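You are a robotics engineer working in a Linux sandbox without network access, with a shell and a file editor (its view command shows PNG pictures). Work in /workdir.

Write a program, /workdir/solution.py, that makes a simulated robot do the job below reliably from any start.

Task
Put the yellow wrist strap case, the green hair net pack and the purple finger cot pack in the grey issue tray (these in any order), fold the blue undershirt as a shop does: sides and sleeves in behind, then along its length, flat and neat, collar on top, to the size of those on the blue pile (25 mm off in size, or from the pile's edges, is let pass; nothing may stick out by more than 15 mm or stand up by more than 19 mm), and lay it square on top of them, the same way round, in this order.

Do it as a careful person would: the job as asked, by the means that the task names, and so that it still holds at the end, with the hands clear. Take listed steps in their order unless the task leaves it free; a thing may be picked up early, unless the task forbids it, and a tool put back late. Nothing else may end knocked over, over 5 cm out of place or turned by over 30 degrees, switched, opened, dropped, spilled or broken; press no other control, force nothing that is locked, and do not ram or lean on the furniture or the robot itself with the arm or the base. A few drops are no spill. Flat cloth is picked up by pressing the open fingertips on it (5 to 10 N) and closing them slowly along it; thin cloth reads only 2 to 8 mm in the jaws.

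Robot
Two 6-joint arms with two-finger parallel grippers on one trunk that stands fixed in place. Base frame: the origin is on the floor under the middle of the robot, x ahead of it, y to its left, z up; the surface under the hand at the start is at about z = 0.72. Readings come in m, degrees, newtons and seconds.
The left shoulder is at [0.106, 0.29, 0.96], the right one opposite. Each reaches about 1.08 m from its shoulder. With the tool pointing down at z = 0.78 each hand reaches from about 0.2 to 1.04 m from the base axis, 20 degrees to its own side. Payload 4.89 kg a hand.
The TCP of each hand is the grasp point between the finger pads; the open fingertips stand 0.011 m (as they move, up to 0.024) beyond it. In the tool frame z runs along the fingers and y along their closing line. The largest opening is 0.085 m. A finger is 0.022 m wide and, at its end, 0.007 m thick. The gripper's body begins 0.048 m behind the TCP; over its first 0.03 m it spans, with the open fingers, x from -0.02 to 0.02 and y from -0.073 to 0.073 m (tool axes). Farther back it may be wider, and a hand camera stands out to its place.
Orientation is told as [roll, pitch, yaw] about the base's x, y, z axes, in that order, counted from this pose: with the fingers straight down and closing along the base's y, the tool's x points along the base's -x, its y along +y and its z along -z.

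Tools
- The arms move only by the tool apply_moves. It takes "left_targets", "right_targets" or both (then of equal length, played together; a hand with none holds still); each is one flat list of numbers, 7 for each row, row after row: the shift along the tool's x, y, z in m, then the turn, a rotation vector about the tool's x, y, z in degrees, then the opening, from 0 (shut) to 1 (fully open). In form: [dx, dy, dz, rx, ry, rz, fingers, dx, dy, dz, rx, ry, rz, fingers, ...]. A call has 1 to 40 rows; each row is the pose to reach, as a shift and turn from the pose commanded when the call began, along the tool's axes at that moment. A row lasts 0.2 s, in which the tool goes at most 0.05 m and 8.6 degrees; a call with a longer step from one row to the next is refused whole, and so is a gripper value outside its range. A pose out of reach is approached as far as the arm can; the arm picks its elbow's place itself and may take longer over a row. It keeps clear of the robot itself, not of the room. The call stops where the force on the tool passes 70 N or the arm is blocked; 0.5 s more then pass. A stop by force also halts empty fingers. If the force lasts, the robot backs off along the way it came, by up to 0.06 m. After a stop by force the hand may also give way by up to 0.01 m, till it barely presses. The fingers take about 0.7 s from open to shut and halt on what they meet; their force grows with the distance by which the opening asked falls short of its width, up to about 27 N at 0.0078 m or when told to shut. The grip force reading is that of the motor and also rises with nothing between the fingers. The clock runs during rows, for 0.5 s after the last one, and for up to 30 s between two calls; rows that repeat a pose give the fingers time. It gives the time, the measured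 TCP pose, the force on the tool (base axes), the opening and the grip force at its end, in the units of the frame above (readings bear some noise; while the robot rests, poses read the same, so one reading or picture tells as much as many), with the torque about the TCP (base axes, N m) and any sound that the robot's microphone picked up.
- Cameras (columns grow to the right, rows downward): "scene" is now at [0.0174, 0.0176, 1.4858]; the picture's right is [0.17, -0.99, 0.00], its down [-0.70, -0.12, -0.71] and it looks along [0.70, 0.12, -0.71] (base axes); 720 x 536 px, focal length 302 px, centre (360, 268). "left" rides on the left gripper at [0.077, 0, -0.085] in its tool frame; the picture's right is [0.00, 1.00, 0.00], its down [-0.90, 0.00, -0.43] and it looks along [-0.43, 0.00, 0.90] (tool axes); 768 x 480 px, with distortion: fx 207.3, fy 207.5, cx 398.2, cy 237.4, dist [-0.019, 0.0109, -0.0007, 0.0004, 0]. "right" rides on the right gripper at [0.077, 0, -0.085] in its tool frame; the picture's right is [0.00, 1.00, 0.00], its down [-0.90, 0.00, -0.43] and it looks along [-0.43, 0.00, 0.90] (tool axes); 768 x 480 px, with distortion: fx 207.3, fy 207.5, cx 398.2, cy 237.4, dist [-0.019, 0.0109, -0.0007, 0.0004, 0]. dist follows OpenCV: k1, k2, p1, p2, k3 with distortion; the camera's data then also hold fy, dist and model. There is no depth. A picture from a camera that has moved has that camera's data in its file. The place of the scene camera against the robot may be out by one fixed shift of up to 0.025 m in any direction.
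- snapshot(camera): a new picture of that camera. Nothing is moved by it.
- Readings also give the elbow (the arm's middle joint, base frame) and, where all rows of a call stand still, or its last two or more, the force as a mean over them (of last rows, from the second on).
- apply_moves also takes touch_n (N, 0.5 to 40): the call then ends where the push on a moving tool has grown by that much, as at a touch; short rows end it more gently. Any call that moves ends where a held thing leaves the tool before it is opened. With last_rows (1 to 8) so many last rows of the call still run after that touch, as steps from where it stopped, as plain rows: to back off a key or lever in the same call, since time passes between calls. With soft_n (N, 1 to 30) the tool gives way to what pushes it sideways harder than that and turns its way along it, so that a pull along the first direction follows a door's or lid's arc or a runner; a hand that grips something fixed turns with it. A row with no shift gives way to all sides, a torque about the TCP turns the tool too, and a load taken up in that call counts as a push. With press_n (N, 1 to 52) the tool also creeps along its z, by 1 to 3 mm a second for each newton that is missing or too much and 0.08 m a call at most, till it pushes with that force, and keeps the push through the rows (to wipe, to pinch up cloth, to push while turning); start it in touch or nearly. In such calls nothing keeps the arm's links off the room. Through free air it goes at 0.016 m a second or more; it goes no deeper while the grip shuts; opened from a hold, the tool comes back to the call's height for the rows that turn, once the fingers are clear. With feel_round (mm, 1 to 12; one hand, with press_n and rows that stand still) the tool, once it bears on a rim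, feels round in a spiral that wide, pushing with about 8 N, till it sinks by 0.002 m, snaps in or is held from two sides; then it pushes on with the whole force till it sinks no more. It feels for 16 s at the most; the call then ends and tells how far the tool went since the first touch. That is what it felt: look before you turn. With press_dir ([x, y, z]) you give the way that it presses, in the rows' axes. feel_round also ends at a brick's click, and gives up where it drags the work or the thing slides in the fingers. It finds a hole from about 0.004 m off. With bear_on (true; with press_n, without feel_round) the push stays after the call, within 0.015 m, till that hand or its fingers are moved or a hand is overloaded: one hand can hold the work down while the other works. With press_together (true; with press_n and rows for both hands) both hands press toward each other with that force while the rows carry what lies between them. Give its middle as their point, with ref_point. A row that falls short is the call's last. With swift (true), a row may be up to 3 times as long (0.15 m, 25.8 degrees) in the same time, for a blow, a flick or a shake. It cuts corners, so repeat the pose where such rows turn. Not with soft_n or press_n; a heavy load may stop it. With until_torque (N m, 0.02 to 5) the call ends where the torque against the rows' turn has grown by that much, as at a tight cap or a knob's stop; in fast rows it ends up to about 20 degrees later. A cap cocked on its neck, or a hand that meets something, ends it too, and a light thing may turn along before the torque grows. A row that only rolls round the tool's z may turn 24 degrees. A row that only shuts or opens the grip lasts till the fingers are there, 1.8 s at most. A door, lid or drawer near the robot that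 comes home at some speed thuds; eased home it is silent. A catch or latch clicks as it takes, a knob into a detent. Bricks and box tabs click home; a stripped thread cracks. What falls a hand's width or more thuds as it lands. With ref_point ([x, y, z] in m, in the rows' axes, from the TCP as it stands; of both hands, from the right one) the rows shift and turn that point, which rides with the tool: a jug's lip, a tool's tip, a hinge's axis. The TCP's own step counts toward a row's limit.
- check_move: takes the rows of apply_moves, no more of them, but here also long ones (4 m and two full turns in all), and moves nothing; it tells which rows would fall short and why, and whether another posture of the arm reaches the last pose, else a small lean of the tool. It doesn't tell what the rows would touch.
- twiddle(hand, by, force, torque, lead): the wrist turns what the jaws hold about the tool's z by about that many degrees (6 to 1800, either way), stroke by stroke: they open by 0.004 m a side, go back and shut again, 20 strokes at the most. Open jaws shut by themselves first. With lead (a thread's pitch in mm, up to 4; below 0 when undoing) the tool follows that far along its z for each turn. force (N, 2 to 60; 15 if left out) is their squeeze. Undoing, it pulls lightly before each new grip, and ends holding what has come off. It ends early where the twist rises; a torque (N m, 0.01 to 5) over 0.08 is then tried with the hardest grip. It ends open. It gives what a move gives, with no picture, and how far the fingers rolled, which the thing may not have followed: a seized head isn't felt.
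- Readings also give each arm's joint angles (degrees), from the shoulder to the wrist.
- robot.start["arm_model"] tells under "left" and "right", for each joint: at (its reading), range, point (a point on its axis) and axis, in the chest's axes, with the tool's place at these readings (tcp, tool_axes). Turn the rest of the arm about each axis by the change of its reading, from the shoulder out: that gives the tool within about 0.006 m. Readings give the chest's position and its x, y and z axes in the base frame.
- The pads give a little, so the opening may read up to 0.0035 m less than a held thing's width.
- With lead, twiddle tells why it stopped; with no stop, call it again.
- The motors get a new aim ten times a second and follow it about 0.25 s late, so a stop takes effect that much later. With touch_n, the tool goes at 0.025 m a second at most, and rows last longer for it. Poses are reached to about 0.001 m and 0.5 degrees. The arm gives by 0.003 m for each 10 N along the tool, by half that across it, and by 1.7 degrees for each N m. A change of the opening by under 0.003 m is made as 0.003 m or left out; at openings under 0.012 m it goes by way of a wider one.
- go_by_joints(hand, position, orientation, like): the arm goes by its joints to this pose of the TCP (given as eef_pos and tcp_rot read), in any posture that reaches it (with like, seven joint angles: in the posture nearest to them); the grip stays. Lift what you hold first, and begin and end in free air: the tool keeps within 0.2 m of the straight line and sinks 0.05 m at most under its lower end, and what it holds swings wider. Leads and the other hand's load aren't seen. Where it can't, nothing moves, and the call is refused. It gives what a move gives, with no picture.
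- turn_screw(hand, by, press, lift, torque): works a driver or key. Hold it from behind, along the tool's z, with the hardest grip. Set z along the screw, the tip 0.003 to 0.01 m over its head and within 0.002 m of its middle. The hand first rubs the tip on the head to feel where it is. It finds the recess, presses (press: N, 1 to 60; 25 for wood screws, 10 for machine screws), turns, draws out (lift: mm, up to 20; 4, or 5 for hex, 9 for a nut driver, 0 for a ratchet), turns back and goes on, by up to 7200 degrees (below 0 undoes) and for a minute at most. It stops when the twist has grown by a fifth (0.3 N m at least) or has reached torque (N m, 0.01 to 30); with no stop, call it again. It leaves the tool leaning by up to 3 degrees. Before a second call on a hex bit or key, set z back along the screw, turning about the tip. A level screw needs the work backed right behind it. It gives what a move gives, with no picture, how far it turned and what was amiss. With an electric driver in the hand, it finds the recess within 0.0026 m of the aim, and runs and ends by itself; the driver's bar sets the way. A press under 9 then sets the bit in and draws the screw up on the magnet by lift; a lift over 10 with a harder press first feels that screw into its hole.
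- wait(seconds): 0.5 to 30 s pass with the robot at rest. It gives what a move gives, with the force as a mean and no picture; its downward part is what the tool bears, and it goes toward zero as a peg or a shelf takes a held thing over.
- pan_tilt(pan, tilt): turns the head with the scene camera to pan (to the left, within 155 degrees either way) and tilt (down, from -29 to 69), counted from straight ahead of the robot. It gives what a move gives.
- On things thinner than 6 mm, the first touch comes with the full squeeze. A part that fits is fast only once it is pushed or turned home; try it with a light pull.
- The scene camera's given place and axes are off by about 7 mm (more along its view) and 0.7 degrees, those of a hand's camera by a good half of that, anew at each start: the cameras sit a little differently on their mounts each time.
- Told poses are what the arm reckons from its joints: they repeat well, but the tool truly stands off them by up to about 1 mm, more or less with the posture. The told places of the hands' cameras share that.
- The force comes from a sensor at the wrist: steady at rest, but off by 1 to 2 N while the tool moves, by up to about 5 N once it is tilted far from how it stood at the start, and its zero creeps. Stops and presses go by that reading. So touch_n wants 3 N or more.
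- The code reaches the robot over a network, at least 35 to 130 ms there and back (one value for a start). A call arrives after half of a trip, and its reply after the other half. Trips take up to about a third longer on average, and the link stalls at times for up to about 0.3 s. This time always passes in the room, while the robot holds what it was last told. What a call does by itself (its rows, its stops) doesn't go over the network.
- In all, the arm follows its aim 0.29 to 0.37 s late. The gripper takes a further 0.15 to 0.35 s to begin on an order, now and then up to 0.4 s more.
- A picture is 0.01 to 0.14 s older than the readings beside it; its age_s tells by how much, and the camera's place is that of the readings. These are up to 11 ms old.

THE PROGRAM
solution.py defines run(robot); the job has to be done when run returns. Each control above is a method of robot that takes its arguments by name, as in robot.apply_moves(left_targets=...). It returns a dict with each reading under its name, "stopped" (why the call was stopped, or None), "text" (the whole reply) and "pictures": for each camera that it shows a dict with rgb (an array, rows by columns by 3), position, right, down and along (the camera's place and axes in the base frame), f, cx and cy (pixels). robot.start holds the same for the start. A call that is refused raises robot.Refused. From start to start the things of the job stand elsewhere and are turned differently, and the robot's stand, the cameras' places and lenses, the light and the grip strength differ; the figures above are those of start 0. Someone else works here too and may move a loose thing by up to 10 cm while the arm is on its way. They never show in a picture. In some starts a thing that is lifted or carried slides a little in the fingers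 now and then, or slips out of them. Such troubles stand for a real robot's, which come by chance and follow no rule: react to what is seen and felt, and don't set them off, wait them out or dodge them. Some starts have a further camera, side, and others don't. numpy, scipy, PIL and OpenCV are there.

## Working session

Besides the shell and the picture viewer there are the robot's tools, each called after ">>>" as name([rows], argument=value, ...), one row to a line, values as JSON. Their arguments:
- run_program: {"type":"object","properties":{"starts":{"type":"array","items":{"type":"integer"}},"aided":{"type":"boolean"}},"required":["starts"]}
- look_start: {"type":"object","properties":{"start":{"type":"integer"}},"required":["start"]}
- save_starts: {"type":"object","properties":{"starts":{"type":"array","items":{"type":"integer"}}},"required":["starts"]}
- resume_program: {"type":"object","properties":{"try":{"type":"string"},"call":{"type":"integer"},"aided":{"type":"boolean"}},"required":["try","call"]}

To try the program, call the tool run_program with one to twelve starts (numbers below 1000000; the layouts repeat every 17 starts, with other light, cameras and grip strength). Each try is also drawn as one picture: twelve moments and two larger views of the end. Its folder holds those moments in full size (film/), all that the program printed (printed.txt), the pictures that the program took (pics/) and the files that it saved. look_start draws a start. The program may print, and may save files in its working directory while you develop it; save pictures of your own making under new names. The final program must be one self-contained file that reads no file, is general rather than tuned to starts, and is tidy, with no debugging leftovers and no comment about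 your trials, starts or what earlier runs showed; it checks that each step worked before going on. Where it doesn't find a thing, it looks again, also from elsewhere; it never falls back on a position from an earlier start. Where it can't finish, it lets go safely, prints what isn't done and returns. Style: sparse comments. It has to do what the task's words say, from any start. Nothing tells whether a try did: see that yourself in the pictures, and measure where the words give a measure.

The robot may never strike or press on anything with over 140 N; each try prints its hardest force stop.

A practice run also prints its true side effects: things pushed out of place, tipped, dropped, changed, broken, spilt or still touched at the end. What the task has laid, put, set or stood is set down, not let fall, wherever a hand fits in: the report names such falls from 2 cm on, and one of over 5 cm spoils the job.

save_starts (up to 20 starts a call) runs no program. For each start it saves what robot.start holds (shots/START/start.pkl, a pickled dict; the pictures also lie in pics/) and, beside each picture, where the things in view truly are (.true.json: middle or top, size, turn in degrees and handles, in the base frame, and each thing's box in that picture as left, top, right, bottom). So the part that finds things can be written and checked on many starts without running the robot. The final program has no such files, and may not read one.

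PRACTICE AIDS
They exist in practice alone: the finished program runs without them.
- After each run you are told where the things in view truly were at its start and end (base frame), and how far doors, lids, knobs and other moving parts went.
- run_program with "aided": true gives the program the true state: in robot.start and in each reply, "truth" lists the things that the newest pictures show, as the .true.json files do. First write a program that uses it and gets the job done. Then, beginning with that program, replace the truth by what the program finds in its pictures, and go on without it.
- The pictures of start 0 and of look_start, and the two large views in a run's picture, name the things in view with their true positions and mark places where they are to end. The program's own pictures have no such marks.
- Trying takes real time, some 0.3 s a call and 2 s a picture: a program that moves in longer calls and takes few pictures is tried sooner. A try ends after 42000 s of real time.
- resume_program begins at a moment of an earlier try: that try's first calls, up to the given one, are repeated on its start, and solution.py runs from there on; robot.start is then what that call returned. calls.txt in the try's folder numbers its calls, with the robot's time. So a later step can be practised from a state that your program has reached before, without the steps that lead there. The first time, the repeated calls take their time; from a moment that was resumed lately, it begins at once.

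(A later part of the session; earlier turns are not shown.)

```bash
cd /workdir && cat parts/f_shirt.py parts/g_run.py
```

```text
# ---------------------------------------------------------------- the shirt

ROUNDS = 9
SLEEVE_HANG, LONGEST_HANG = 0.61, 0.74
NECK_TO_FOLD, FLAP, HEM_GRIP = 0.058, 0.1, 0.032
TRAIL, LAST_PULL = 0.08, 0.03
LET_PASS, FOLDED_HEIGHT, STAND_UP = 0.025, 0.02, 0.019


class Shirt:
    """Spreads the shirt out along the table's front edge, collar to the left, folds it and lays it on the pile."""

    def __init__(self, bench):
        self.bench, self.arms, self.hands = bench, bench.arms, Hands(bench.arms)
        self.arms.obstacles = [bench.tray, bench.pile]
        self.pile_y = bench.pile.corners()[:, 1].max()
        self.mid_y = min(self.pile_y + 0.41, bench.left_end - 0.42)
        self.pile_home, self.on_pile = bench.pile.xy, False

    def outline(self, hand, xy, height=0.4, alone=False):
        return Outline(self.bench.look_at(hand, xy, height, alone=alone), self.bench.pile)

    def line(self, span, x, z, speed=0.24, tilt=0.0, skew=(0.0, 0.0)):
        """Carries the cloth taut along the table's edge; `skew` sets the right hand farther and higher."""
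        half = math.sqrt(span ** 2 - norm(skew) ** 2) / 2
        left = self.mid_y + 0.3 if z < 0.45 else min(self.mid_y - 0.07, self.bench.left_end - 0.58) + half
        self.hands.carry([x, left, z], [x + skew[0], left - 2 * half, z + skew[1]], speed, tilt)

    def comb(self, span, x, z, skew=0.0):
        """Lets the cloth hang in front of the table and draws it up over the edge."""
        self.line(span, -0.05, 0.4, 0.45, skew=(0, skew))
        self.line(span, -0.08, 0.08, 0.45, skew=(0, skew))
        self.arms.level(1)
        self.line(span, 0.05, 0.05, skew=skew * direction(25))
        self.line(span, x, z, skew=skew * direction(25))
        self.hands.check()

    def drape(self, hand, length):
        """Hangs the shirt from one hand and trails it along the table, to that hand's side."""
        hands, side = self.hands, SIDE[hand]
        start, end = {"left": (self.pile_y + 0.18, self.mid_y + 0.29),
                      "right": (min(self.mid_y + 0.08, 0.1), self.pile_y + 0.15)}[hand]
        hands.haul({hand: hands.carrying(hand, [0.2, start, LONGEST_HANG + 0.02], -60 * side)}, 0.5)
        self.arms.level(2)
        hands.check([hand])
        hands.haul({hand: hands.carrying(hand, [0.2, start + 0.03 * side, length], -60 * side)}, 0.3)
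        hands.haul({hand: hands.carrying(hand, [0.2, end, length - 0.4], -90 * side)}, 0.3)

    def put_down(self):
        """Lays what the hands hold on the table; gives the heading toward a corner that then lies free."""
        arms, hands = self.arms, self.hands
        arms.clear()
        held = [h for h in HANDS if hands.holds(h)]
        hands.release([h for h in HANDS if h not in held and arms.pose(h).width < 0.03])
        if all(x > 0.33 and y > self.pile_y and z < 0.2 for x, y, z in map(hands.tip, held)):
            self.lower(held)
            return 180
        hands.release(held[:-1])
        arms.travel({OTHER[held[-1]]: self.bench.resting(OTHER[held[-1]])})
        self.drape(held[-1], LONGEST_HANG)
        self.lower(held[-1:])
        return -90 * SIDE[held[-1]]

    def lower(self, held):
        hands = self.hands
        hands.glide({h: np.array([0.0, -0.05 * SIDE[h], 0.06 - hands.tip(h)[2]]) for h in held}, 0.0, 0.24)
        hands.release(held)

    def keep_only(self, hand):
        """The other hand lets go; this one turns the way the cloth will at the next grip."""
        self.lower([OTHER[hand]])
        self.hands.haul({hand: self.hands.carrying(hand, [0.42, self.mid_y + 0.28 * SIDE[hand], 0.16], 90 * SIDE[hand])}, 0.3)

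    @retried
    def trail(self, angle, length):
        """The left hand picks the shirt up by its corner toward that heading and drapes it."""
        hands = self.hands
        corner = self.outline("right", [0.25, self.pile_y + 0.25], 0.44, alone=True).extreme(angle)
        shirt = self.outline("left", np.maximum(corner + [0.03, 0.0], [0.12, -1]), 0.33, alone=True)
        corner = shirt.extreme(angle)
        inward = shirt.inward(corner, 0.07)
        xy = np.maximum(corner + 0.03 * direction(inward), [0.025, -1])
        hands.pinch({"left": hands.touching("left", xy, wrap(inward, 180), 0.035, 0.003)})
        self.arms.move("left", by=0.085 * UP)
        self.drape("left", length)

    @retried
    def take_corners(self, aims):
        """Each hand scoops up the corner toward a heading, along a second one."""
        options = {}
        for hand, (angle, inward) in aims.items():
            corner = self.outline(hand, [0.2, self.mid_y + 0.15 * SIDE[hand]], 0.36).extreme(angle)
            options[hand] = self.hands.scooping(hand, corner, inward - np.arange(0, 50, 15) * np.sign(inward))
        self.hands.scoop(options)
        self.hands.glide({h: 0.05 * UP for h in aims}, 0.0, 0.3)

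    def spread(self, least):
        self.line(np.clip(self.hands.span(), 0.36, least - 0.02), 0.12, 0.52, 0.45)
        return self.hands.stretch(least, 0.76) - 0.015

    def take_hem(self):
        """Changes grips, from the trailing end on, till the hands hold both corners of the hem."""
        self.take_corners({"right": (-75, 72)})
        for _ in range(3):
            self.comb(self.spread(0.53), 0.44, 0.16)
            shirt = Outline(self.bench.look("scene"), self.bench.pile)
            if abs(shirt.straight_edge(210, 1, 0.42) - 90) < 22:
                self.lower(HANDS)
                return self.take_corners({h: (140 * SIDE[h], -38 * SIDE[h]) for h in HANDS})
            nearer = min(HANDS, key=lambda h: abs(self.hands.tip(h)[1] - shirt.extreme(180)[1]))
            side = SIDE[nearer]
            if abs(shirt.straight_edge(180, side, 0.28) - 35 * side) < 25:
                self.keep_only(nearer)
                return self.take_corners({OTHER[nearer]: (180, -10 * side)})
            self.keep_only(OTHER[nearer])
            self.take_corners({nearer: (160 * side, -35 * side)})
        raise Trouble("the hem does not come to lie free")

    def hang_by_hem(self):
        """Draws the collar up over the table's edge, and lets go with the left hand."""
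        span = self.spread(0.38)
        if span > 0.5:
            raise Trouble("the hands do not hold the hem")
        for x, z, speed in ((0.1, LONGEST_HANG, 0.45), (-0.08, LONGEST_HANG, 0.2), (-0.08, 0.4, 0.4), (-0.08, 0.25, 0.15),
                            (0.44, 0.43, 0.24), (0.44, 0.16, 0.24)):
            self.line(span, x, z, speed)
        self.hands.check()
        self.keep_only("right")

    @retried
    def take_neck(self):
        """The left hand takes the shirt beside the neck, above the right hand's corner, and both lay it out."""
        hands = self.hands
        shirt = self.outline("left", [0.2, self.mid_y + 0.1], 0.36)
        right, left = shirt.collar()
        seam = direction(heading(right - left) + 22)
        xy = shirt.inside(right + 0.035 * seam, across(seam), 0.021)
        hands.pinch({"left": hands.touching("left", xy, heading(right - left) + 80, 0.045)})
        hands.carry([0.1, self.mid_y + 0.05, 0.3], [0.35, self.mid_y - 0.3, 0.35], 0.45)
        self.line(0.54, 0.12, 0.5, 0.45, skew=(0, 0.1))
        span = hands.stretch(0.56, 0.7)
        self.comb(span - 0.01, 0.38, 0.07, np.interp(span, (0.56, 0.68), (0.03, 0.1)))
        hands.carry(at(hands.tip("left")[:2] - [0, 0.005], 0.045), at(hands.tip("right")[:2] + [0, 0.005], 0.03))
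        hands.release()

    @retried
    def fold_far_side(self):
        """Picks the shirt up along the near side's fold and lays it out on its other face, that side folded in."""
        hands = self.hands
        shirt = self.outline("left", [0.24, self.mid_y + 0.2])
        tip, neck = shirt.sleeve(170)
        seam = unit(tip - neck)
        shoulder = shirt.inside(neck + 0.077 * seam, across(seam), 0.021)
        shirt = self.outline("right", [0.24, self.mid_y - 0.22])
        corner = shirt.extreme(240)
        side = unit(shirt.edge(corner + [0.1, 0.18], 180) - corner)
        hem = shirt.inside(corner - FLAP * across(side), side, 0.022)
        if not 0.5 < norm(shoulder - hem) < 0.64:
            raise Trouble("the shirt does not lie at its full length")
        hands.pinch({"left": hands.touching("left", shoulder, -90, 0.05),
                     "right": hands.touching("right", hem, heading(side), 0.07)})
        span = hands.span()
        self.line(span, 0.2, 0.2, 0.4)
        self.line(span + 0.02, 0.15, 0.52, 0.45)
        span = hands.stretch(0.6, 0.68) - 0.02
        self.comb(span, 0.45, 0.07)
        self.line(span - 0.025, 0.502, 0.05, tilt=-20)
        hands.release()

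    @retried
    def fold_near_side(self):
        """Draws the shirt to the table's edge by sleeve and hem corner, and folds them in."""
        hands = self.hands
        shirt = self.outline("left", [0.24, self.mid_y + 0.2])
        if shirt.shows_front():
            self.fold_far_side()
            shirt = self.outline("left", [0.24, self.mid_y + 0.2])
        sleeve, neck = shirt.sleeve(165)
        inward = shirt.inward(sleeve)
        shirt = self.outline("right", [0.28, self.mid_y - 0.22], 0.44)
        corner = shirt.extreme(230)
        top = neck - [NECK_TO_FOLD, 0.03]
        bottom = shirt.edge(corner + [0.2, 0.1], 0) - [self.bench.pile.width - 0.012, 0]
        if not (0.17 < top[0] - sleeve[0] < 0.3 and 0.04 < bottom[0] - corner[0] < 0.18):
            raise Trouble("the shirt does not lie spread out")
        hands.scoop({"left": hands.scooping("left", sleeve, [np.clip(inward, -35, -5)], 0.03),
                     "right": hands.scooping("right", corner, [35, 20, 5], 0.035)})
        over = across(unit(bottom - top))
        grips = np.array([hands.tip(h)[:2] for h in HANDS])
        flaps = (top - grips) @ over
        feet = grips + np.outer(flaps, over) + [0.03 - min(top[0], bottom[0]), 0]
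        for part, rise, tilt in ((-1, 0, 20), (-0.55, 0.45, 10), (0.1, 0.65, 0), (0.65, 0.5, -20), (1, 0.03, -40)):
            hands.carry(*[at(foot + part * flap * over, 0.022 + rise * flap)
                          for foot, flap in zip(feet, flaps - [0.035 * (part > 0), 0])], 0.2, tilt)
        hands.check()
        hands.release()

    def take_edge(self, shirt, corners, hands, depth, thickness):
        """Scoops up the edge between two corners, close to them."""
        line, options = unit(corners["right"] - corners["left"]), {}
        for hand in hands:
            inner = corners[hand] + 0.022 * SIDE[hand] * line + depth * across(line)
            reach = np.clip(norm(shirt.edge(inner, heading(line) - 90) - inner), depth - 0.005, 0.07)
            options[hand] = self.hands.scooping(hand, inner - reach * across(line),
                                                heading(line) + 90 - np.array([0, 15, 30]) * SIDE[hand], reach, thickness)
        self.hands.scoop(options)

    @retried
    def fold_length(self):
        """Lays the hem on the shoulders, away from the tray; gives the shoulders' corners, near and far."""
        hands = self.hands
        shoulders = self.outline("left", [0.18, self.mid_y + 0.22]).shoulders()
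        shirt = self.outline("right", [0.18, self.mid_y - 0.22])
        self.take_edge(shirt, {"left": shirt.extreme(225), "right": shirt.extreme(-45)}, HANDS, 0.034, 0.008)
        span = hands.span() + 0.006
        length = norm(shoulders.mean(axis=0) - (hands.tip("left") + hands.tip("right"))[:2] / 2) - HEM_GRIP

        def hold(part, rise, tilt):
            line = unit(shoulders[1] - shoulders[0]) if part > 0.4 else direction(0)
            middle = shoulders.mean(axis=0) - (HEM_GRIP + (1 - part) * length) * across(line)
            half = span / 2 * line - 0.006 * across(line)
            hands.carry(*[at(middle + side * half, 0.005 + rise * length / 2) for side in SPAN], 0.24, tilt, 8)

        hold(0.25, 0.66, -10)
        shift = shoulders[1, 1] - max(self.bench.left_end - 0.45, self.pile_y + 0.36)
        if shift > 0:
            hold(0.39, 1.2, -10)
            shoulders = shoulders - [0, shift]
            hold(0.39, 1.25, -10)
        hold(0.47, 0.97, -10)
        hands.check()
        shoulders = Outline(self.bench.look("left"), self.bench.pile).shoulders()
        for part, rise, tilt in ((0.56, 0.91, -15), (0.75, 0.62, -25), (0.91, 0.32, -35), (1, 0.08, -45)):
            hold(part, rise, (tilt, -10))
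        hands.check()
        hands.wipe_off(HANDS, np.array([0.0, 0.045, -0.007]))
        return shoulders

    def way_near(self):
        """The shift that brings the pile within the left hand's reach, yet leaves room for the folded shirt."""
        pile, room = self.bench.pile, self.bench.left_end - 0.8 - self.pile_y
        ways = itertools.product(np.arange(0, min(0.105 - pile.xy[0], -0.005), -0.01), np.arange(0, 0.2, 0.01))
        for way in sorted(ways, key=lambda way: norm(way) + 5 * max(way[1], room)):
            if self.hands.carrying("left", at(pile.point(0.105, 0.1) + way, 0.09), pile.yaw + 90):
                return np.array(way)
        raise Trouble("the left hand does not reach the pile")

    def bring_pile_near(self):
        bench = self.bench
        for _ in range(3):
            bench.measure_pile()
            pile = self.arms.obstacles[1] = bench.pile
            way = self.way_near()
            if not way.any():
                return
            way += 0.008 * unit(way)
            self.hands.slide("right", pile.xy, way, pile.yaw, pile.height)
            pile.xy = pile.xy + way
        raise Trouble("the pile does not follow the hand")

    def push_pile(self, yaw, size):
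        """Pushes on a side of the lowest shirt with the open fingertips, along that heading."""
        arms, pile, way = self.arms, self.bench.pile, direction(yaw)
        distance = (self.pile_home - pile.xy) @ way
        if distance < 0.012:
            return
        poses = [Pose(at(pile.xy - (size / 2 + 0.035) * way, 0.009) - tip_drop(TOOL_DOWN, JAW) * axes[:, 2], axes, JAW)
                 for axes in (turn(at(-across(way), 0), lean) @ tool(wrap(yaw - 45, 180) + 45) for lean in (30, 20, 10))]
        pose = next((pose for pose in poses if arms.reaches("right", pose.but(by=0.14 * UP))), poses[-1])
        arms.travel({"left": self.bench.resting("left"), "right": pose.but(by=0.14 * UP)})
        arms.go({"right": pose}, 0.24)
        arms.move("right", by=at((distance + 0.028) * way, 0), speed=0.12)
        arms.move("right", by=at(-0.02 * way, 0))
        arms.move("right", by=0.14 * UP)
        arms.play()
        pile.xy = pile.xy + distance * way

    def push_pile_home(self):
        pile = self.bench.pile
        for _ in range(3):
            if norm(self.pile_home - pile.xy) < 0.03:
                return
            self.push_pile(pile.yaw - 90, pile.width)
            self.push_pile(pile.yaw, pile.length)
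            view = self.bench.look_at("right", pile.xy + [0.06, 0], 0.5)
            blue = ndimage.binary_fill_holes(view.mask("blue") & view.covered_by(pile, 0.06))
            for blob in blobs(opened(blue, 8), 10000)[:1]:
                pile.xy = Box.around(view.before(view.grid[blob], pile.height), pile.height).xy
        raise Trouble("the pile does not follow the hand")

    @retried
    def lay_on_pile(self, shoulders):
        """Turns the packet over by its shoulders, lays it short of the pile and draws it flat onto it."""
        self.bring_pile_near()
        hands, pile = self.hands, self.bench.pile
        shirt = self.outline("left", shoulders.mean(axis=0) - [-0.04, 0.14], alone=True)
        packet = Box.around(shirt.view.before(shirt.points, 0.012), 0.03)
        shoulders, missing = shirt.shoulders(), HANDS
        along = direction(packet.yaw % 180)
        for depth in (0.042, 0.052, 0.062):
            self.take_edge(shirt, dict(zip(HANDS, shoulders[::-1])), missing, depth, 0.014)
            missing = [h for h in HANDS if self.arms.width(h) < 0.006]
            if not missing:
                break
            hands.release(missing)
        else:
            raise Trouble("hem and shoulders do not come up together")
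        grips = np.array([hands.tip(h)[:2] for h in HANDS])
        goals = np.array([pile.point(v @ along + 0.02, -v @ across(along)) for v in grips - packet.xy])
        radius = (grips.mean(axis=0) - packet.xy) @ along + packet.length / 2
        goals[0] -= 0.012 * direction(pile.yaw)
        span, turned = hands.span(), heading(goals[0] - goals[1])

        def hang(xy, z, line, tilt=0.0):
            hands.carry(at(xy + direction(line) * span / 2, z), at(xy - direction(line) * span / 2, z), 0.24, tilt, 8)

        line = heading(grips[0] - grips[1])
        for cos, sin in map(direction, (10, 25, 60, 90)):
            hang(grips.mean(axis=0) - radius * (1 - cos) * along, 0.01 + radius * sin, line)
        end = goals.mean(axis=0) - LAST_PULL * direction(pile.yaw - 30)
        hang(grips.mean(axis=0) - radius * along, radius + 0.1, line + 20)
        hang(end - (radius + 0.04) * direction(pile.yaw), radius + 0.1, turned)
        hands.check()
        span -= np.clip((hands.tension() - 4) * 0.0015, -0.004, 0.02)
        for angle, trail in ((95, 0.06), (60, TRAIL), (30, TRAIL), (15, TRAIL / 2)):
            cos, sin = (radius - trail) * direction(angle)
            hang(end + (cos - radius) * direction(pile.yaw), pile.height + 0.01 + sin, turned)
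        hang(end, pile.height + 0.032, turned, -20)
        hands.check()
        hands.release(["left"])
        hands.haul({"right": hands.carrying("right", at(goals[1], pile.height + 0.03), hands.yaw("right"),
                                            30 * unit(pile.xy - goals[1]))}, 0.15)
        hands.check(["right"])
        hands.wipe_off(["right"], at(0.05 * direction(pile.yaw - 8), -0.008))
        self.on_pile = True

    def survey(self):
        arms, pile, cameras = self.arms, self.bench.pile, []
        leans = [turn(at(direction(pile.yaw - 90), 0), lean) @ tool(pile.yaw + 90, -6) for lean in (0, 10, 20, 30)]
        for place in ((0.06, 0.025), (0.0, -0.035), (-0.06, 0.025)):
            poses = [Pose(at(pile.point(*place), pile.height + 0.33) - axes @ EYE, axes, JAW) for axes in leans]
            arms.settle({"left": self.bench.resting("left"),
                         "right": next((pose for pose in poses if arms.reaches("right", pose)), poses[0])})
            cameras.append(self.bench.look("right").camera)
        return Relief(cameras, pile)

    def pat(self, place):
        """Presses on the folded shirt, at a place given along and across the pile."""
        arms, pile = self.arms, self.bench.pile
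        room = np.array([pile.length / 2 - 0.025, pile.width / 2 - 0.018])
        pose = self.hands.carrying("right", at(pile.point(*np.clip(place, -room, room)), pile.height),
                                   pile.yaw + 90 * (room - np.abs(place)).argmin())
        if pose:
            pose = pose.but(at(pose.p, tip_drop(pose.axes, pose.width) + pile.height + 0.007))
            if arms.pose("right").width:
                arms.move("right", width=0.0)
            arms.travel({"right": pose.but(by=0.045 * UP)})
            arms.go({"right": pose}, 0.12)
            arms.move("right")
            arms.move("right", by=0.045 * UP)

    def smooth(self):
        """Pats down what stands up, and measures the shirt against the pile."""
        pile, relief = self.bench.pile, self.survey()
        for limit in (0.029, 0.034):
            lumps = sorted(relief.lumps(limit)[:6], key=heading)
            if not lumps:
                break
            for place in lumps:
                self.pat(place)
            relief = self.survey()
        edges = relief.bounds() * SPAN[:, None] - [pile.length / 2, pile.width / 2]
        edges[0, 0] += FOLDED_HEIGHT / 2  # the fold bulges out beyond the top face
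        if not relief.printed:
            raise Trouble("the collar is not on top")
        if max(np.abs(edges).max(), np.abs(edges.sum(axis=0)).max()) > LET_PASS:
            raise Trouble("the folded shirt does not match the pile's edges")
        if relief.lumps(FOLDED_HEIGHT + STAND_UP):
            raise Trouble("the folded shirt does not lie flat")

    @retried
    def take_off_pile(self):
        self.push_pile_home()
        pile = self.bench.pile
        self.hands.pinch({"right": self.hands.touching("right", pile.point(0.125, 0), pile.yaw, 0.045, pile.height + 0.004)})
        self.arms.move("right", by=0.1 * UP, speed=0.2)
        self.hands.haul({"right": self.hands.carrying("right", at(pile.xy, 0.45), pile.yaw)})
        self.hands.check(["right"])
        self.on_pile = False

    def start_over(self):
        if self.on_pile:
            self.take_off_pile()
        angle = self.put_down()
        self.push_pile_home()
        return angle

    def fold_and_lay(self):
        self.bench.robot.pan_tilt(pan=0, tilt=35)
        failure = None
        for _ in range(ROUNDS):
            if failure:
                print(f"Starting the shirt over: {failure}.")
            try:
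                self.trail(*(self.start_over(), LONGEST_HANG) if failure else (120, SLEEVE_HANG))
                self.take_hem()
                self.hang_by_hem()
                self.take_neck()
                self.fold_far_side()
                self.fold_near_side()
                self.lay_on_pile(self.fold_length())
                return self.smooth()
            except Trouble as trouble:
                failure = trouble
        raise failure


# ---------------------------------------------------------------- the job

class Job:
    def __init__(self, robot):
        self.robot, self.bench, self.packs = robot, Bench(robot), None

    def attempt(self, step, what):
        try:
            step()
            self.bench.arms.play()
            return True
        except (Trouble, self.robot.Refused) as trouble:
            print(f"Not done: {what} ({trouble}).")
            self.bench.arms.clear()
            return False

    def stow_packs(self):
        self.bench.find_table()
        self.bench.find_pile()
        self.packs = Packs(self.bench)
        self.packs.stow()

    def move_tray(self, place):
        if place and not self.packs.move_tray(place):
            raise Trouble("the tray does not follow the hand")
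        self.withdraw()

    def withdraw(self):
        """Sets down what a hand still holds, and takes both hands away."""
        arms = self.bench.arms
        for hand in HANDS:
            if arms.squeezes(hand):
                arms.move(hand, at(arms.pose(hand).p, 0.03), speed=0.2)
                arms.play(touch_n=4)
                arms.move(hand, width=arms.width(hand) + 0.01)
            arms.move(hand, by=max(0.0, 0.15 - arms.pose(hand).p[2]) * UP)
        arms.travel({hand: self.bench.resting(hand) for hand in HANDS})

    def do(self):
        if self.attempt(self.stow_packs, "the packs into the tray, and so the undershirt too"):
            self.attempt(lambda: self.move_tray(self.packs.parking()), "the tray out of the undershirt's way")
            shirt = Shirt(self.bench)
            if not self.attempt(shirt.fold_and_lay, "the undershirt folded and laid on the pile"):
                self.attempt(shirt.put_down, "the undershirt back on the table")
            self.attempt(shirt.push_pile_home, "the pile back in its place")
            self.attempt(lambda: self.move_tray(self.packs.home), "the tray back in its place")
        if self.bench.left_end:
            self.attempt(self.withdraw, "the hands back at rest")


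def run(robot):
    Job(robot).do()
```

```bash
cd /workdir && cat parts/b_see.py
```

```text
# ---------------------------------------------------------------- pictures

# Ranges of ln(B/R) and of ln(G/sqrt(RB)) after white balance.
HUES = {
    "blue": ((0.25, 1.3), (-0.16, 0.2)),
    "yellow": ((-9.0, -0.55), (0.05, 9.0)),
    "green": ((-0.4, 9.0), (0.24, 9.0)),
    "purple": ((0.0, 9.0), (-9.0, -0.22)),
}
PACKS = ("yellow", "green", "purple")
PACK_HEIGHT, TRAY_HEIGHT, TRAY_FLOOR = 0.028, 0.035, 0.004
TOP_SEAM = 0.33
BALL = np.vstack([CUBE / 3 ** 0.5, np.eye(3), -np.eye(3)]) * 1.2


def disc(radius):
    return cv2.getStructuringElement(cv2.MORPH_ELLIPSE, (2 * radius + 1,) * 2)


def grown(mask, radius):
    return cv2.dilate(mask.astype(np.uint8), disc(radius)) > 0


def opened(mask, radius):
    return cv2.morphologyEx(mask.astype(np.uint8), cv2.MORPH_OPEN, disc(radius)) > 0


def blobs(mask, least):
    """The connected parts of at least that many pixels, the largest first."""
    count, labels, stats, _ = cv2.connectedComponentsWithStats(mask.astype(np.uint8))
    order = sorted(range(1, count), key=lambda i: -stats[i, cv2.CC_STAT_AREA])
    return [labels == i for i in order if stats[i, cv2.CC_STAT_AREA] >= least]


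def border(mask):
    contours, _ = cv2.findContours(mask.astype(np.uint8), cv2.RETR_EXTERNAL, cv2.CHAIN_APPROX_NONE)
    return max(contours, key=cv2.contourArea)[:, 0]


def hull(points):
    return points[cv2.convexHull(points.astype(np.float32), returnPoints=False)[:, 0]]


def outside(polygon, points):
    """How far the points lie outside a convex, counter-clockwise polygon."""
    sides = np.roll(polygon, -1, axis=0) - polygon
    normals = sides[:, ::-1] * [1, -1] / np.linalg.norm(sides, axis=1, keepdims=True).clip(1e-9)
    return (points @ normals.T - (polygon * normals).sum(axis=1)).max(axis=-1)


class Box:
    """Stands on the table; its length runs along the heading `yaw`."""

    def __init__(self, x, y, yaw, length, width, height):
        self.xy, self.yaw, self.length, self.width, self.height = np.array([x, y]), yaw, length, width, height

    @classmethod
    def around(cls, points, height):
        (x, y), (a, b), yaw = cv2.minAreaRect((points * 1000).astype(np.float32))
        return cls(x / 1000, y / 1000, wrap(yaw + 90 * (b > a), 180), max(a, b) / 1000, min(a, b) / 1000, height)

    def placed(self, xy, yaw):
        return Box(*xy, yaw, self.length, self.width, self.height)

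    def point(self, along, aside):
        return self.xy + along * direction(self.yaw) + aside * direction(self.yaw + 90)

    def corners(self):
        return np.array([self.point(a * self.length / 2, b * self.width / 2) for a, b, _ in CUBE[:4]])

    def outside(self, points):
        return outside(self.corners(), np.asarray(points)[..., :2])

    def shadow(self, eye):
        """What the box hides of the table from that eye."""
        foot = self.corners()
        return hull(np.vstack([foot, eye[:2] + (foot - eye[:2]) * eye[2] / (eye[2] - self.height)]))


class Camera:
    """A picture and the place it was taken from; `shift` and `spin`, in the camera's axes, correct that place."""

    def __init__(self, arms, name, picture, shift=np.zeros(3), spin=np.zeros(3)):
        self.arms, self.name, self.picture = arms, name, picture
        self.rgb = cv2.GaussianBlur(np.float32(picture["rgb"]), (0, 0), 0.6) + 2
        self.axes = np.array([picture[k] for k in ("right", "down", "along")]) @ arms.frame
        self.eye = arms.local(picture["position"]) + shift @ self.axes
        self.axes = Rotation.from_rotvec(spin).as_matrix().T @ self.axes

    def project(self, points):
        c = self.picture
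        q = (points - np.float32(self.eye)) @ np.float32(self.axes.T)
        x, y = (np.clip(q[..., i] / q[..., 2].clip(0.003), -6, 6) for i in (0, 1))
        k1, k2, p1, p2, k3 = [0.0] * 5 if c.get("dist") is None else c["dist"]
        r = np.minimum(x * x + y * y, 6)
        x, y = x * k + 2 * p1 * x * y + p2 * (r + 2 * x * x), y * k + 2 * p2 * x * y + p1 * (r + 2 * y * y)
        return np.stack([c["f"] * x + c["cx"], (c.get("fy") or c["f"]) * y + c["cy"]], -1).astype(np.float32)

    def mount_error(self):
        """The shift that makes the outline of the hand's own open fingertips fit its picture."""
        pose = self.arms.measured(self.name)
        half, tip = pose.width / 2, tip_drop(TOOL_DOWN, pose.width)
        pad = np.array([[0.011, half + 0.007, tip], [0.011, half, tip], [-0.011, half, tip],
                        [-0.011, half, tip - 0.035]])
        rim = np.linspace(pad[:-1], pad[1:], 8, axis=1)[:, 1:-1]
        rim = pose.p + np.vstack([rim, rim * [1, -1, 1]]) @ pose.axes.T
        sides = self.project(rim[:, -1]) - self.project(rim[:, 0])
        normals = np.array([across(unit(v)) * (1 if i < 3 else -1) for i, v in enumerate(sides)])
        slope = np.dstack(np.gradient(cv2.GaussianBlur(np.sqrt(self.rgb.max(axis=2)), (0, 0), 1.2))[::-1])
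        best = np.zeros(3)
        for step in (0.0015, 0.0003):
            shifts = best + np.mgrid[-7:8, -7:8, -7:8].reshape(3, -1).T * step
            pixels = self.project(rim.reshape(-1, 3) - (shifts @ self.axes)[:, None])
            rise = cv2.remap(slope, pixels, None, cv2.INTER_LINEAR) * np.repeat(normals, rim.shape[1], axis=0)
            best = shifts[rise.sum(axis=(1, 2)).argmax()]
        return best

    def robot_mask(self):
        mask = np.zeros(self.rgb.shape[:2], np.uint8)
        solids = []
        for hand in HANDS:
            pose = self.arms.measured(hand)
            slack = 0.0 if hand == self.name else 0.008 if self.name in HANDS else 0.03
            solids += pose.solids(slack)
            balls = self.arms.balls(hand, pose)
            for ball in [] if balls is None else balls[:60 if hand == self.name else 90]:
                solids.append(ball[:3] + BALL * (ball[3] + slack))
        for solid in solids:
            if (solid.mean(axis=0) - self.eye) @ self.axes[2] > 0.01:
                cv2.fillConvexPoly(mask, hull(self.project(solid)).astype(np.int32), 1)
        return mask


class View:
    """A picture, redrawn as a map of the table, or of the plane at the height `floor`."""

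    def __init__(self, camera, x=(-0.1, 0.76), y=(-1.0, 0.8), step=0.002, floor=0.0):
        self.camera, self.eye, self.step = camera, camera.eye - floor * UP, step
        self.corner = np.array([x[0], y[0]])
        self.grid = np.stack(np.meshgrid(np.arange(*x, step), np.arange(*y, step)), -1).astype(np.float32)
        pixels = camera.project(np.insert(self.grid, 2, floor, axis=2))
        self.seen = cv2.remap(1 - camera.robot_mask(), pixels, None, cv2.INTER_NEAREST) > 0
        rgb = cv2.remap(camera.rgb, pixels, None, cv2.INTER_LINEAR, borderMode=cv2.BORDER_REPLICATE)
        bright = rgb[::4, ::4][self.seen[::4, ::4]]
        if len(bright) < 100:
            raise Trouble(f"the {camera.name} camera does not see the table")
        bright = bright[bright.min(axis=1) >= np.percentile(bright.min(axis=1), 65)]
        self.rgb = rgb / np.median(bright, axis=0)
        red, green, blue = cv2.split(np.log(cv2.GaussianBlur(self.rgb, (0, 0), 0.7)))
        self.cool, self.verdant = blue - red, green - (red + blue) / 2
        self.light = self.rgb.mean(axis=2)

    def mask(self, colour):
        (a, b), (c, d) = HUES[colour]
        return self.seen & (a < self.cool) & (self.cool < b) & (c < self.verdant) & (self.verdant < d) & (self.light > 0.1)

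    def sample(self, image, points):
        cells = (np.asarray(points) - self.corner) / self.step
        return ndimage.map_coordinates(np.float32(image), np.moveaxis(cells[..., ::-1], -1, 0), order=1)

    def behind(self, xy, height):
        """Where on the map a point at that height shows."""
        return self.eye[:2] + (xy - self.eye[:2]) / (1 - height / self.eye[2])

    def before(self, xy, height):
        return self.eye[:2] + (xy - self.eye[:2]) * (1 - height / self.eye[2])

    def outline(self, mask):
        """The mask's border on the table, and where it is a true edge of the thing."""
        cells = border(mask)
        return self.corner + cells * self.step, ~grown(~self.seen, 2)[cells[:, 1], cells[:, 0]]

    def covered_by(self, box, margin):
        return outside(box.shadow(self.eye), self.grid) < margin

    def fit_box(self, mask, height):
        """The box whose outline the mask shows, and the misfit."""
        solid = cv2.fillConvexPoly(np.zeros(mask.shape, np.uint8), hull(np.argwhere(mask)[:, ::-1]), 1)
        points, true = self.outline((solid > 0) & self.seen)
        if true.mean() < 0.85:
            return None, math.inf
        guess = Box.around(self.before(points, height / 2), height)

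        def misfit(values):
            return outside(Box(*values, height).shadow(self.eye), points[true][::2]) + self.step / 2

        fit = min((optimize.least_squares(misfit, start, loss="soft_l1", f_scale=0.002,
                                          x_scale=[1, 1, 1000, 1, 1], max_nfev=30)
                   for start in ([*guess.xy, guess.yaw + spin, guess.length, guess.width]
                                 for spin in (0, 45, 90, -45))), key=lambda fit: fit.cost)
        return Box.around(Box(*fit.x, height).corners(), height), float(np.abs(fit.fun).mean())

    def sharpen(self, box, image, reach):
        """Moves each side of the box's top to where the image rises most steeply outward."""
        offsets, fits = np.arange(-reach, reach, 0.0005), []
        for yaw in box.yaw + np.arange(-5, 5.1, 0.5):
            strength, ends = 0.0, []
            for k, (size, span) in enumerate([(box.length, box.width), (box.width, box.length)] * 2):
                normal = direction(yaw + 90 * k)
                side = box.xy + np.linspace(-0.4, 0.4, 25)[:, None] * span * across(normal)
                points = self.behind(side + (size / 2 + offsets)[:, None, None] * normal, box.height)
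                rise = ndimage.gaussian_filter1d(self.sample(image, points), 2, axis=0, order=1)
                rise = (rise * (self.sample(self.seen, points).min(axis=0) > 0.5)).mean(axis=1) - 1e-6 * np.abs(offsets)
                strength += rise.max()
                ends.append(size / 2 + offsets[rise.argmax()])
            xy = box.xy + (direction(yaw) * (ends[0] - ends[2]) + direction(yaw + 90) * (ends[1] - ends[3])) / 2
            fits.append((strength, Box(*xy, yaw, ends[0] + ends[2], ends[1] + ends[3], box.height)))
        return max(fits, key=lambda fit: fit[0])[1]


def find_edge(view, headings):
    """A table's edge: its strength, the heading of its inward normal and its offset along that."""
    things = grown(opened(view.mask("blue"), 2), 8)
    level = cv2.GaussianBlur(np.where(view.seen & ~things, view.rgb.min(axis=2), np.nan), (0, 0), 1.2)
    slope = np.nan_to_num(np.stack(np.gradient(level)[::-1], -1))
    strong = np.linalg.norm(slope, axis=2) > 0.006
    points, slope = view.grid[strong], slope[strong]
    best = (0.0, None, None)
    for angle in headings:
        depth, rise = points @ direction(angle), slope @ direction(angle)
        votes = ndimage.gaussian_filter1d(np.histogram(depth, 2000, (-1, 1), weights=rise)[0], 3)
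        best = max(best, (votes.max(), angle, votes.argmax() / 1000 - 0.9995), key=lambda b: b[0])
    return best


def find_pack(view, colour):
    mask = view.mask(colour) & (view.grid[..., 0] > (0.007 if colour == "green" else -0.05))
    for blob in blobs(grown(mask, 2), 0.0008 / view.step ** 2)[:3]:
        box, misfit = view.fit_box(blob & mask, PACK_HEIGHT)
        if misfit < 0.004 and 0.055 < box.length < 0.11 and 0.018 < box.width < 0.068:
            return box
    return None


def find_tray(view):
    table = cv2.medianBlur(np.uint8(np.where(view.seen & (view.grid[..., 0] > 0), view.light, 1).clip(0, 2) * 120), 151)
    dark = view.seen & (view.light * 120 < 0.6 * table) & (view.grid[..., 0] > 0.01)
    for colour in HUES:
        dark &= ~grown(opened(view.mask(colour), 2), 8 if colour == "blue" else 2) & ~view.mask(colour)
    dark = opened(dark, 1)
    for blob in blobs(grown(dark, 3), 1500)[:5]:
        box, misfit = view.fit_box(blob & dark, TRAY_HEIGHT)
        if misfit < 0.006 and 0.17 < box.length < 0.26 and 0.11 < box.width < 0.18:
            return view.sharpen(box, np.log(np.minimum(view.rgb.max(axis=2), 0.85)), 0.02)
    return None


def find_pile(view, height, near=None):
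    """The pile's top shirt, headed toward its collar."""
    blue = view.mask("blue") & (not near or view.covered_by(near, 0.03))
    fits = [view.fit_box(grown(blob, 4) & blue, height) for blob in blobs(opened(ndimage.binary_fill_holes(blue), 8), 10000)]
    box, misfit = min(fits + [(None, math.inf)], key=lambda fit: fit[1])
    if misfit > 0.004:
        return None
    rough = np.abs(ndimage.gaussian_laplace(view.light, 1.5))
    patch = np.mgrid[0.012:0.06:0.002, -0.06:0.06:0.002].reshape(2, -1).T
    ends = np.array([[box.point(end * (box.length / 2 - a), b) for a, b in patch] for end in (1, -1)])
    marks = view.sample(rough, view.behind(ends, height)).mean(axis=1)
    box.yaw = wrap(box.yaw + 180 * marks.argmax())
    return box


class Outline:
    """The outline of the shirt on the table, clockwise."""

    def __init__(self, view, pile):
        parts = blobs(opened(view.mask("blue"), 1) & ~view.covered_by(pile, 0.014), 0.015 / view.step ** 2)
        if not parts:
            raise Trouble("the shirt is not to be seen")
        self.view, self.mask = view, ndimage.binary_fill_holes(parts[0])
        points, true = view.outline(self.mask)
        self.points = view.before(ndimage.gaussian_filter1d(points, 1, axis=0, mode="wrap"), 0.004)[true]
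        if len(self.points) < 100:
            raise Trouble("the shirt is hidden")

    def extreme(self, angle):
        return self.points[(self.points @ direction(angle)).argmax()]

    def inward(self, point, radius=0.05):
        """The heading from a point of the outline into the cloth."""
        near = self.mask & (np.linalg.norm(self.view.grid - point, axis=2) < radius)
        return heading(self.view.grid[near].mean(axis=0) - point)

    def edge(self, point, angle):
        """Where the outline is last crossed on the way from a point along a heading."""
        way, offsets = direction(angle), self.points - point
        ahead = offsets[np.abs(offsets @ across(way)) < 0.005] @ way
        if not len(ahead):
            raise Trouble("an edge of the shirt is not to be seen")
        return point + ahead.max() * way

    def inside(self, point, inward, depth):
        """The place that deep inside the edge which runs by the point."""
        return self.edge(point + 0.05 * inward, heading(-inward)) + depth * inward

    def shoulders(self):
        """The near and far corner beside the collar, once both sides are folded in."""
        top = self.extreme(90)[1]
        x = self.points[self.points[:, 1] > top - 0.1, 0].mean()
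        sides = np.array([self.edge(np.array([x, top - 0.08]), angle) for angle in (180, 0)])
        end = np.array([self.edge(point, 90) for point in np.linspace(*sides, 24)[2:-2]])
        return np.c_[sides[:, 0], np.polyval(np.polyfit(*end.T, 1), sides[:, 0]) - 0.016]

    def onward(self, angle, sense=1):
        """The outline from its corner toward that heading on, and how far it has got from there."""
        points = self.points[::sense]
        points = np.roll(points, -(points @ direction(angle)).argmax(), axis=0)
        return points, np.maximum.accumulate(np.linalg.norm(points - points[0], axis=1))

    def straight_edge(self, angle, sense, length):
        """The heading of the edge that begins at the corner toward `angle`, or NaN if it is not straight that far."""
        points, reach = self.onward(angle, sense)
        edge = points[reach < length] - points[0]
        straight = norm(edge[-1]) > 0.7 * length and np.abs(edge @ across(unit(edge[-1]))).max() < 0.016
        return heading(edge[-1]) if straight else math.nan

    def collar(self):
        """The right and the left end of a collar that points to the robot."""
        axis = heading(self.extreme(128) - self.extreme(222)) + 90
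        for off in (0, 4, -4, 8, -8):
            right, left = self.extreme(axis + off + 9), self.extreme(axis + off - 9)
            if 0.11 < norm(left - right) < 0.17:
                return right, left
        raise Trouble("the collar does not lie free")

    def sleeve(self, angle):
        """The tip of the sleeve that points along the heading, and the end of its top seam at the neck."""
        points, reach = self.onward(angle)
        options = [i for i in np.flatnonzero(np.abs(reach - TOP_SEAM + 0.02) < 0.065) if i < len(points) - 12]
        if not options:
            raise Trouble("no sleeve lies spread out")
        neck = max(options, key=lambda i: (points[i] - points[i - 12]) @ across(unit(points[i + 12] - points[i - 12])))
        bulge = (points[:neck] - points[0]) @ across(unit(points[neck] - points[0]))
        if bulge.min() < -0.02 or bulge.max() > 0.05:
            raise Trouble("no sleeve lies spread out")
        return points[0], points[neck]

    def shows_front(self):
        """Whether the deep arc of the collar's front begins where the near sleeve's top seam ends."""
        arc = self.sleeve(165)[1] + [0.07, 0.0] + [direction(angle) * [0.088, 0.098] for angle in range(212, 250, 2)]
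        shifts = np.mgrid[-4:5, -4:5].reshape(2, -1).T * 0.002
        lines = ndimage.gaussian_laplace(np.log(self.view.light), 1.5)
        return self.view.sample(lines, arc + shifts[:, None]).mean(axis=1).max() > 0.008


class Relief:
    """Heights over the pile's top, from pictures taken side by side; the cells run along and across the pile."""

    STEP = 0.00125

    def __init__(self, cameras, pile):
        self.cells = np.moveaxis(np.mgrid[-0.23:0.23:self.STEP, -0.19:0.19:self.STEP], 0, -1)
        xy = np.float32(pile.point(self.cells[..., :1], self.cells[..., 1:]))
        blur = lambda image, sigma: cv2.GaussianBlur(image, (0, 0), sigma)
        layers = [np.dstack([np.log(np.float32(c.picture["rgb"]).mean(axis=2) + 2), 1 - c.robot_mask()]) for c in cameras]

        def likeness(height):
            grains = []
            for camera, layer in zip(cameras, layers):
                pixels = camera.project(np.insert(xy, 2, pile.height + height, axis=2))
                grey, seen = cv2.split(cv2.remap(layer, pixels, None, cv2.INTER_CUBIC))
                grain = (blur(grey, 0.8) - blur(grey, 3)) * (blur(seen, 3) > 0.99)
                grains.append(grain / np.sqrt(blur(grain ** 2, 3) + 1e-6))
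            return blur(sum(a * b for a, b in itertools.combinations(grains, 2)), 5)

        heights = np.arange(-0.03, 0.08, 0.002)
        scores = ndimage.gaussian_filter1d(np.array([likeness(h) for h in heights]), 0.7, axis=0)
        self.height = heights[cv2.medianBlur(np.uint8(scores.argmax(axis=0)), 13)]
        self.cloth = (scores.max(axis=0) > 0.5) & (self.height > 0.005)
        for view in (View(camera, *(pile.xy[:, None] + 0.4 * SPAN)) for camera in cameras):
            self.cloth &= view.sample(view.mask("blue") | ~view.seen, view.behind(xy, pile.height + self.height[..., None])) > 0.5
        parts = blobs(opened(self.cloth, 4), 0.03 / self.STEP ** 2)
        if not parts:
            raise Trouble("the shirt is not to be seen on the pile")
        self.cloth = parts[0]
        grey = cv2.remap(layers[1][..., 0], cameras[1].project(np.dstack([xy, pile.height + self.height])), None, cv2.INTER_LINEAR)
        chest = (np.abs(self.cells - [-0.02, 0]) < [0.06, 0.08]).all(axis=2)
        self.printed = (cv2.morphologyEx(blur(grey, 1), cv2.MORPH_BLACKHAT, disc(12))[chest] > 0.2).mean() > 0.025

    def lumps(self, limit):
        """The places that stand higher than that, the highest first."""
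        height, found = self.height * ~grown(~self.cloth, 4), []
        while height.max() > limit:
            found.append(self.cells[np.unravel_index(cv2.blur(height, (3, 3)).argmax(), height.shape)])
            height[np.linalg.norm(self.cells - found[-1], axis=2) < 0.045] = 0
        return found

    def bounds(self, part=True):
        """The cloth's least and greatest place along and across the pile."""
        return np.percentile(self.cells[self.cloth & part], (0.3, 99.7), axis=0)
```

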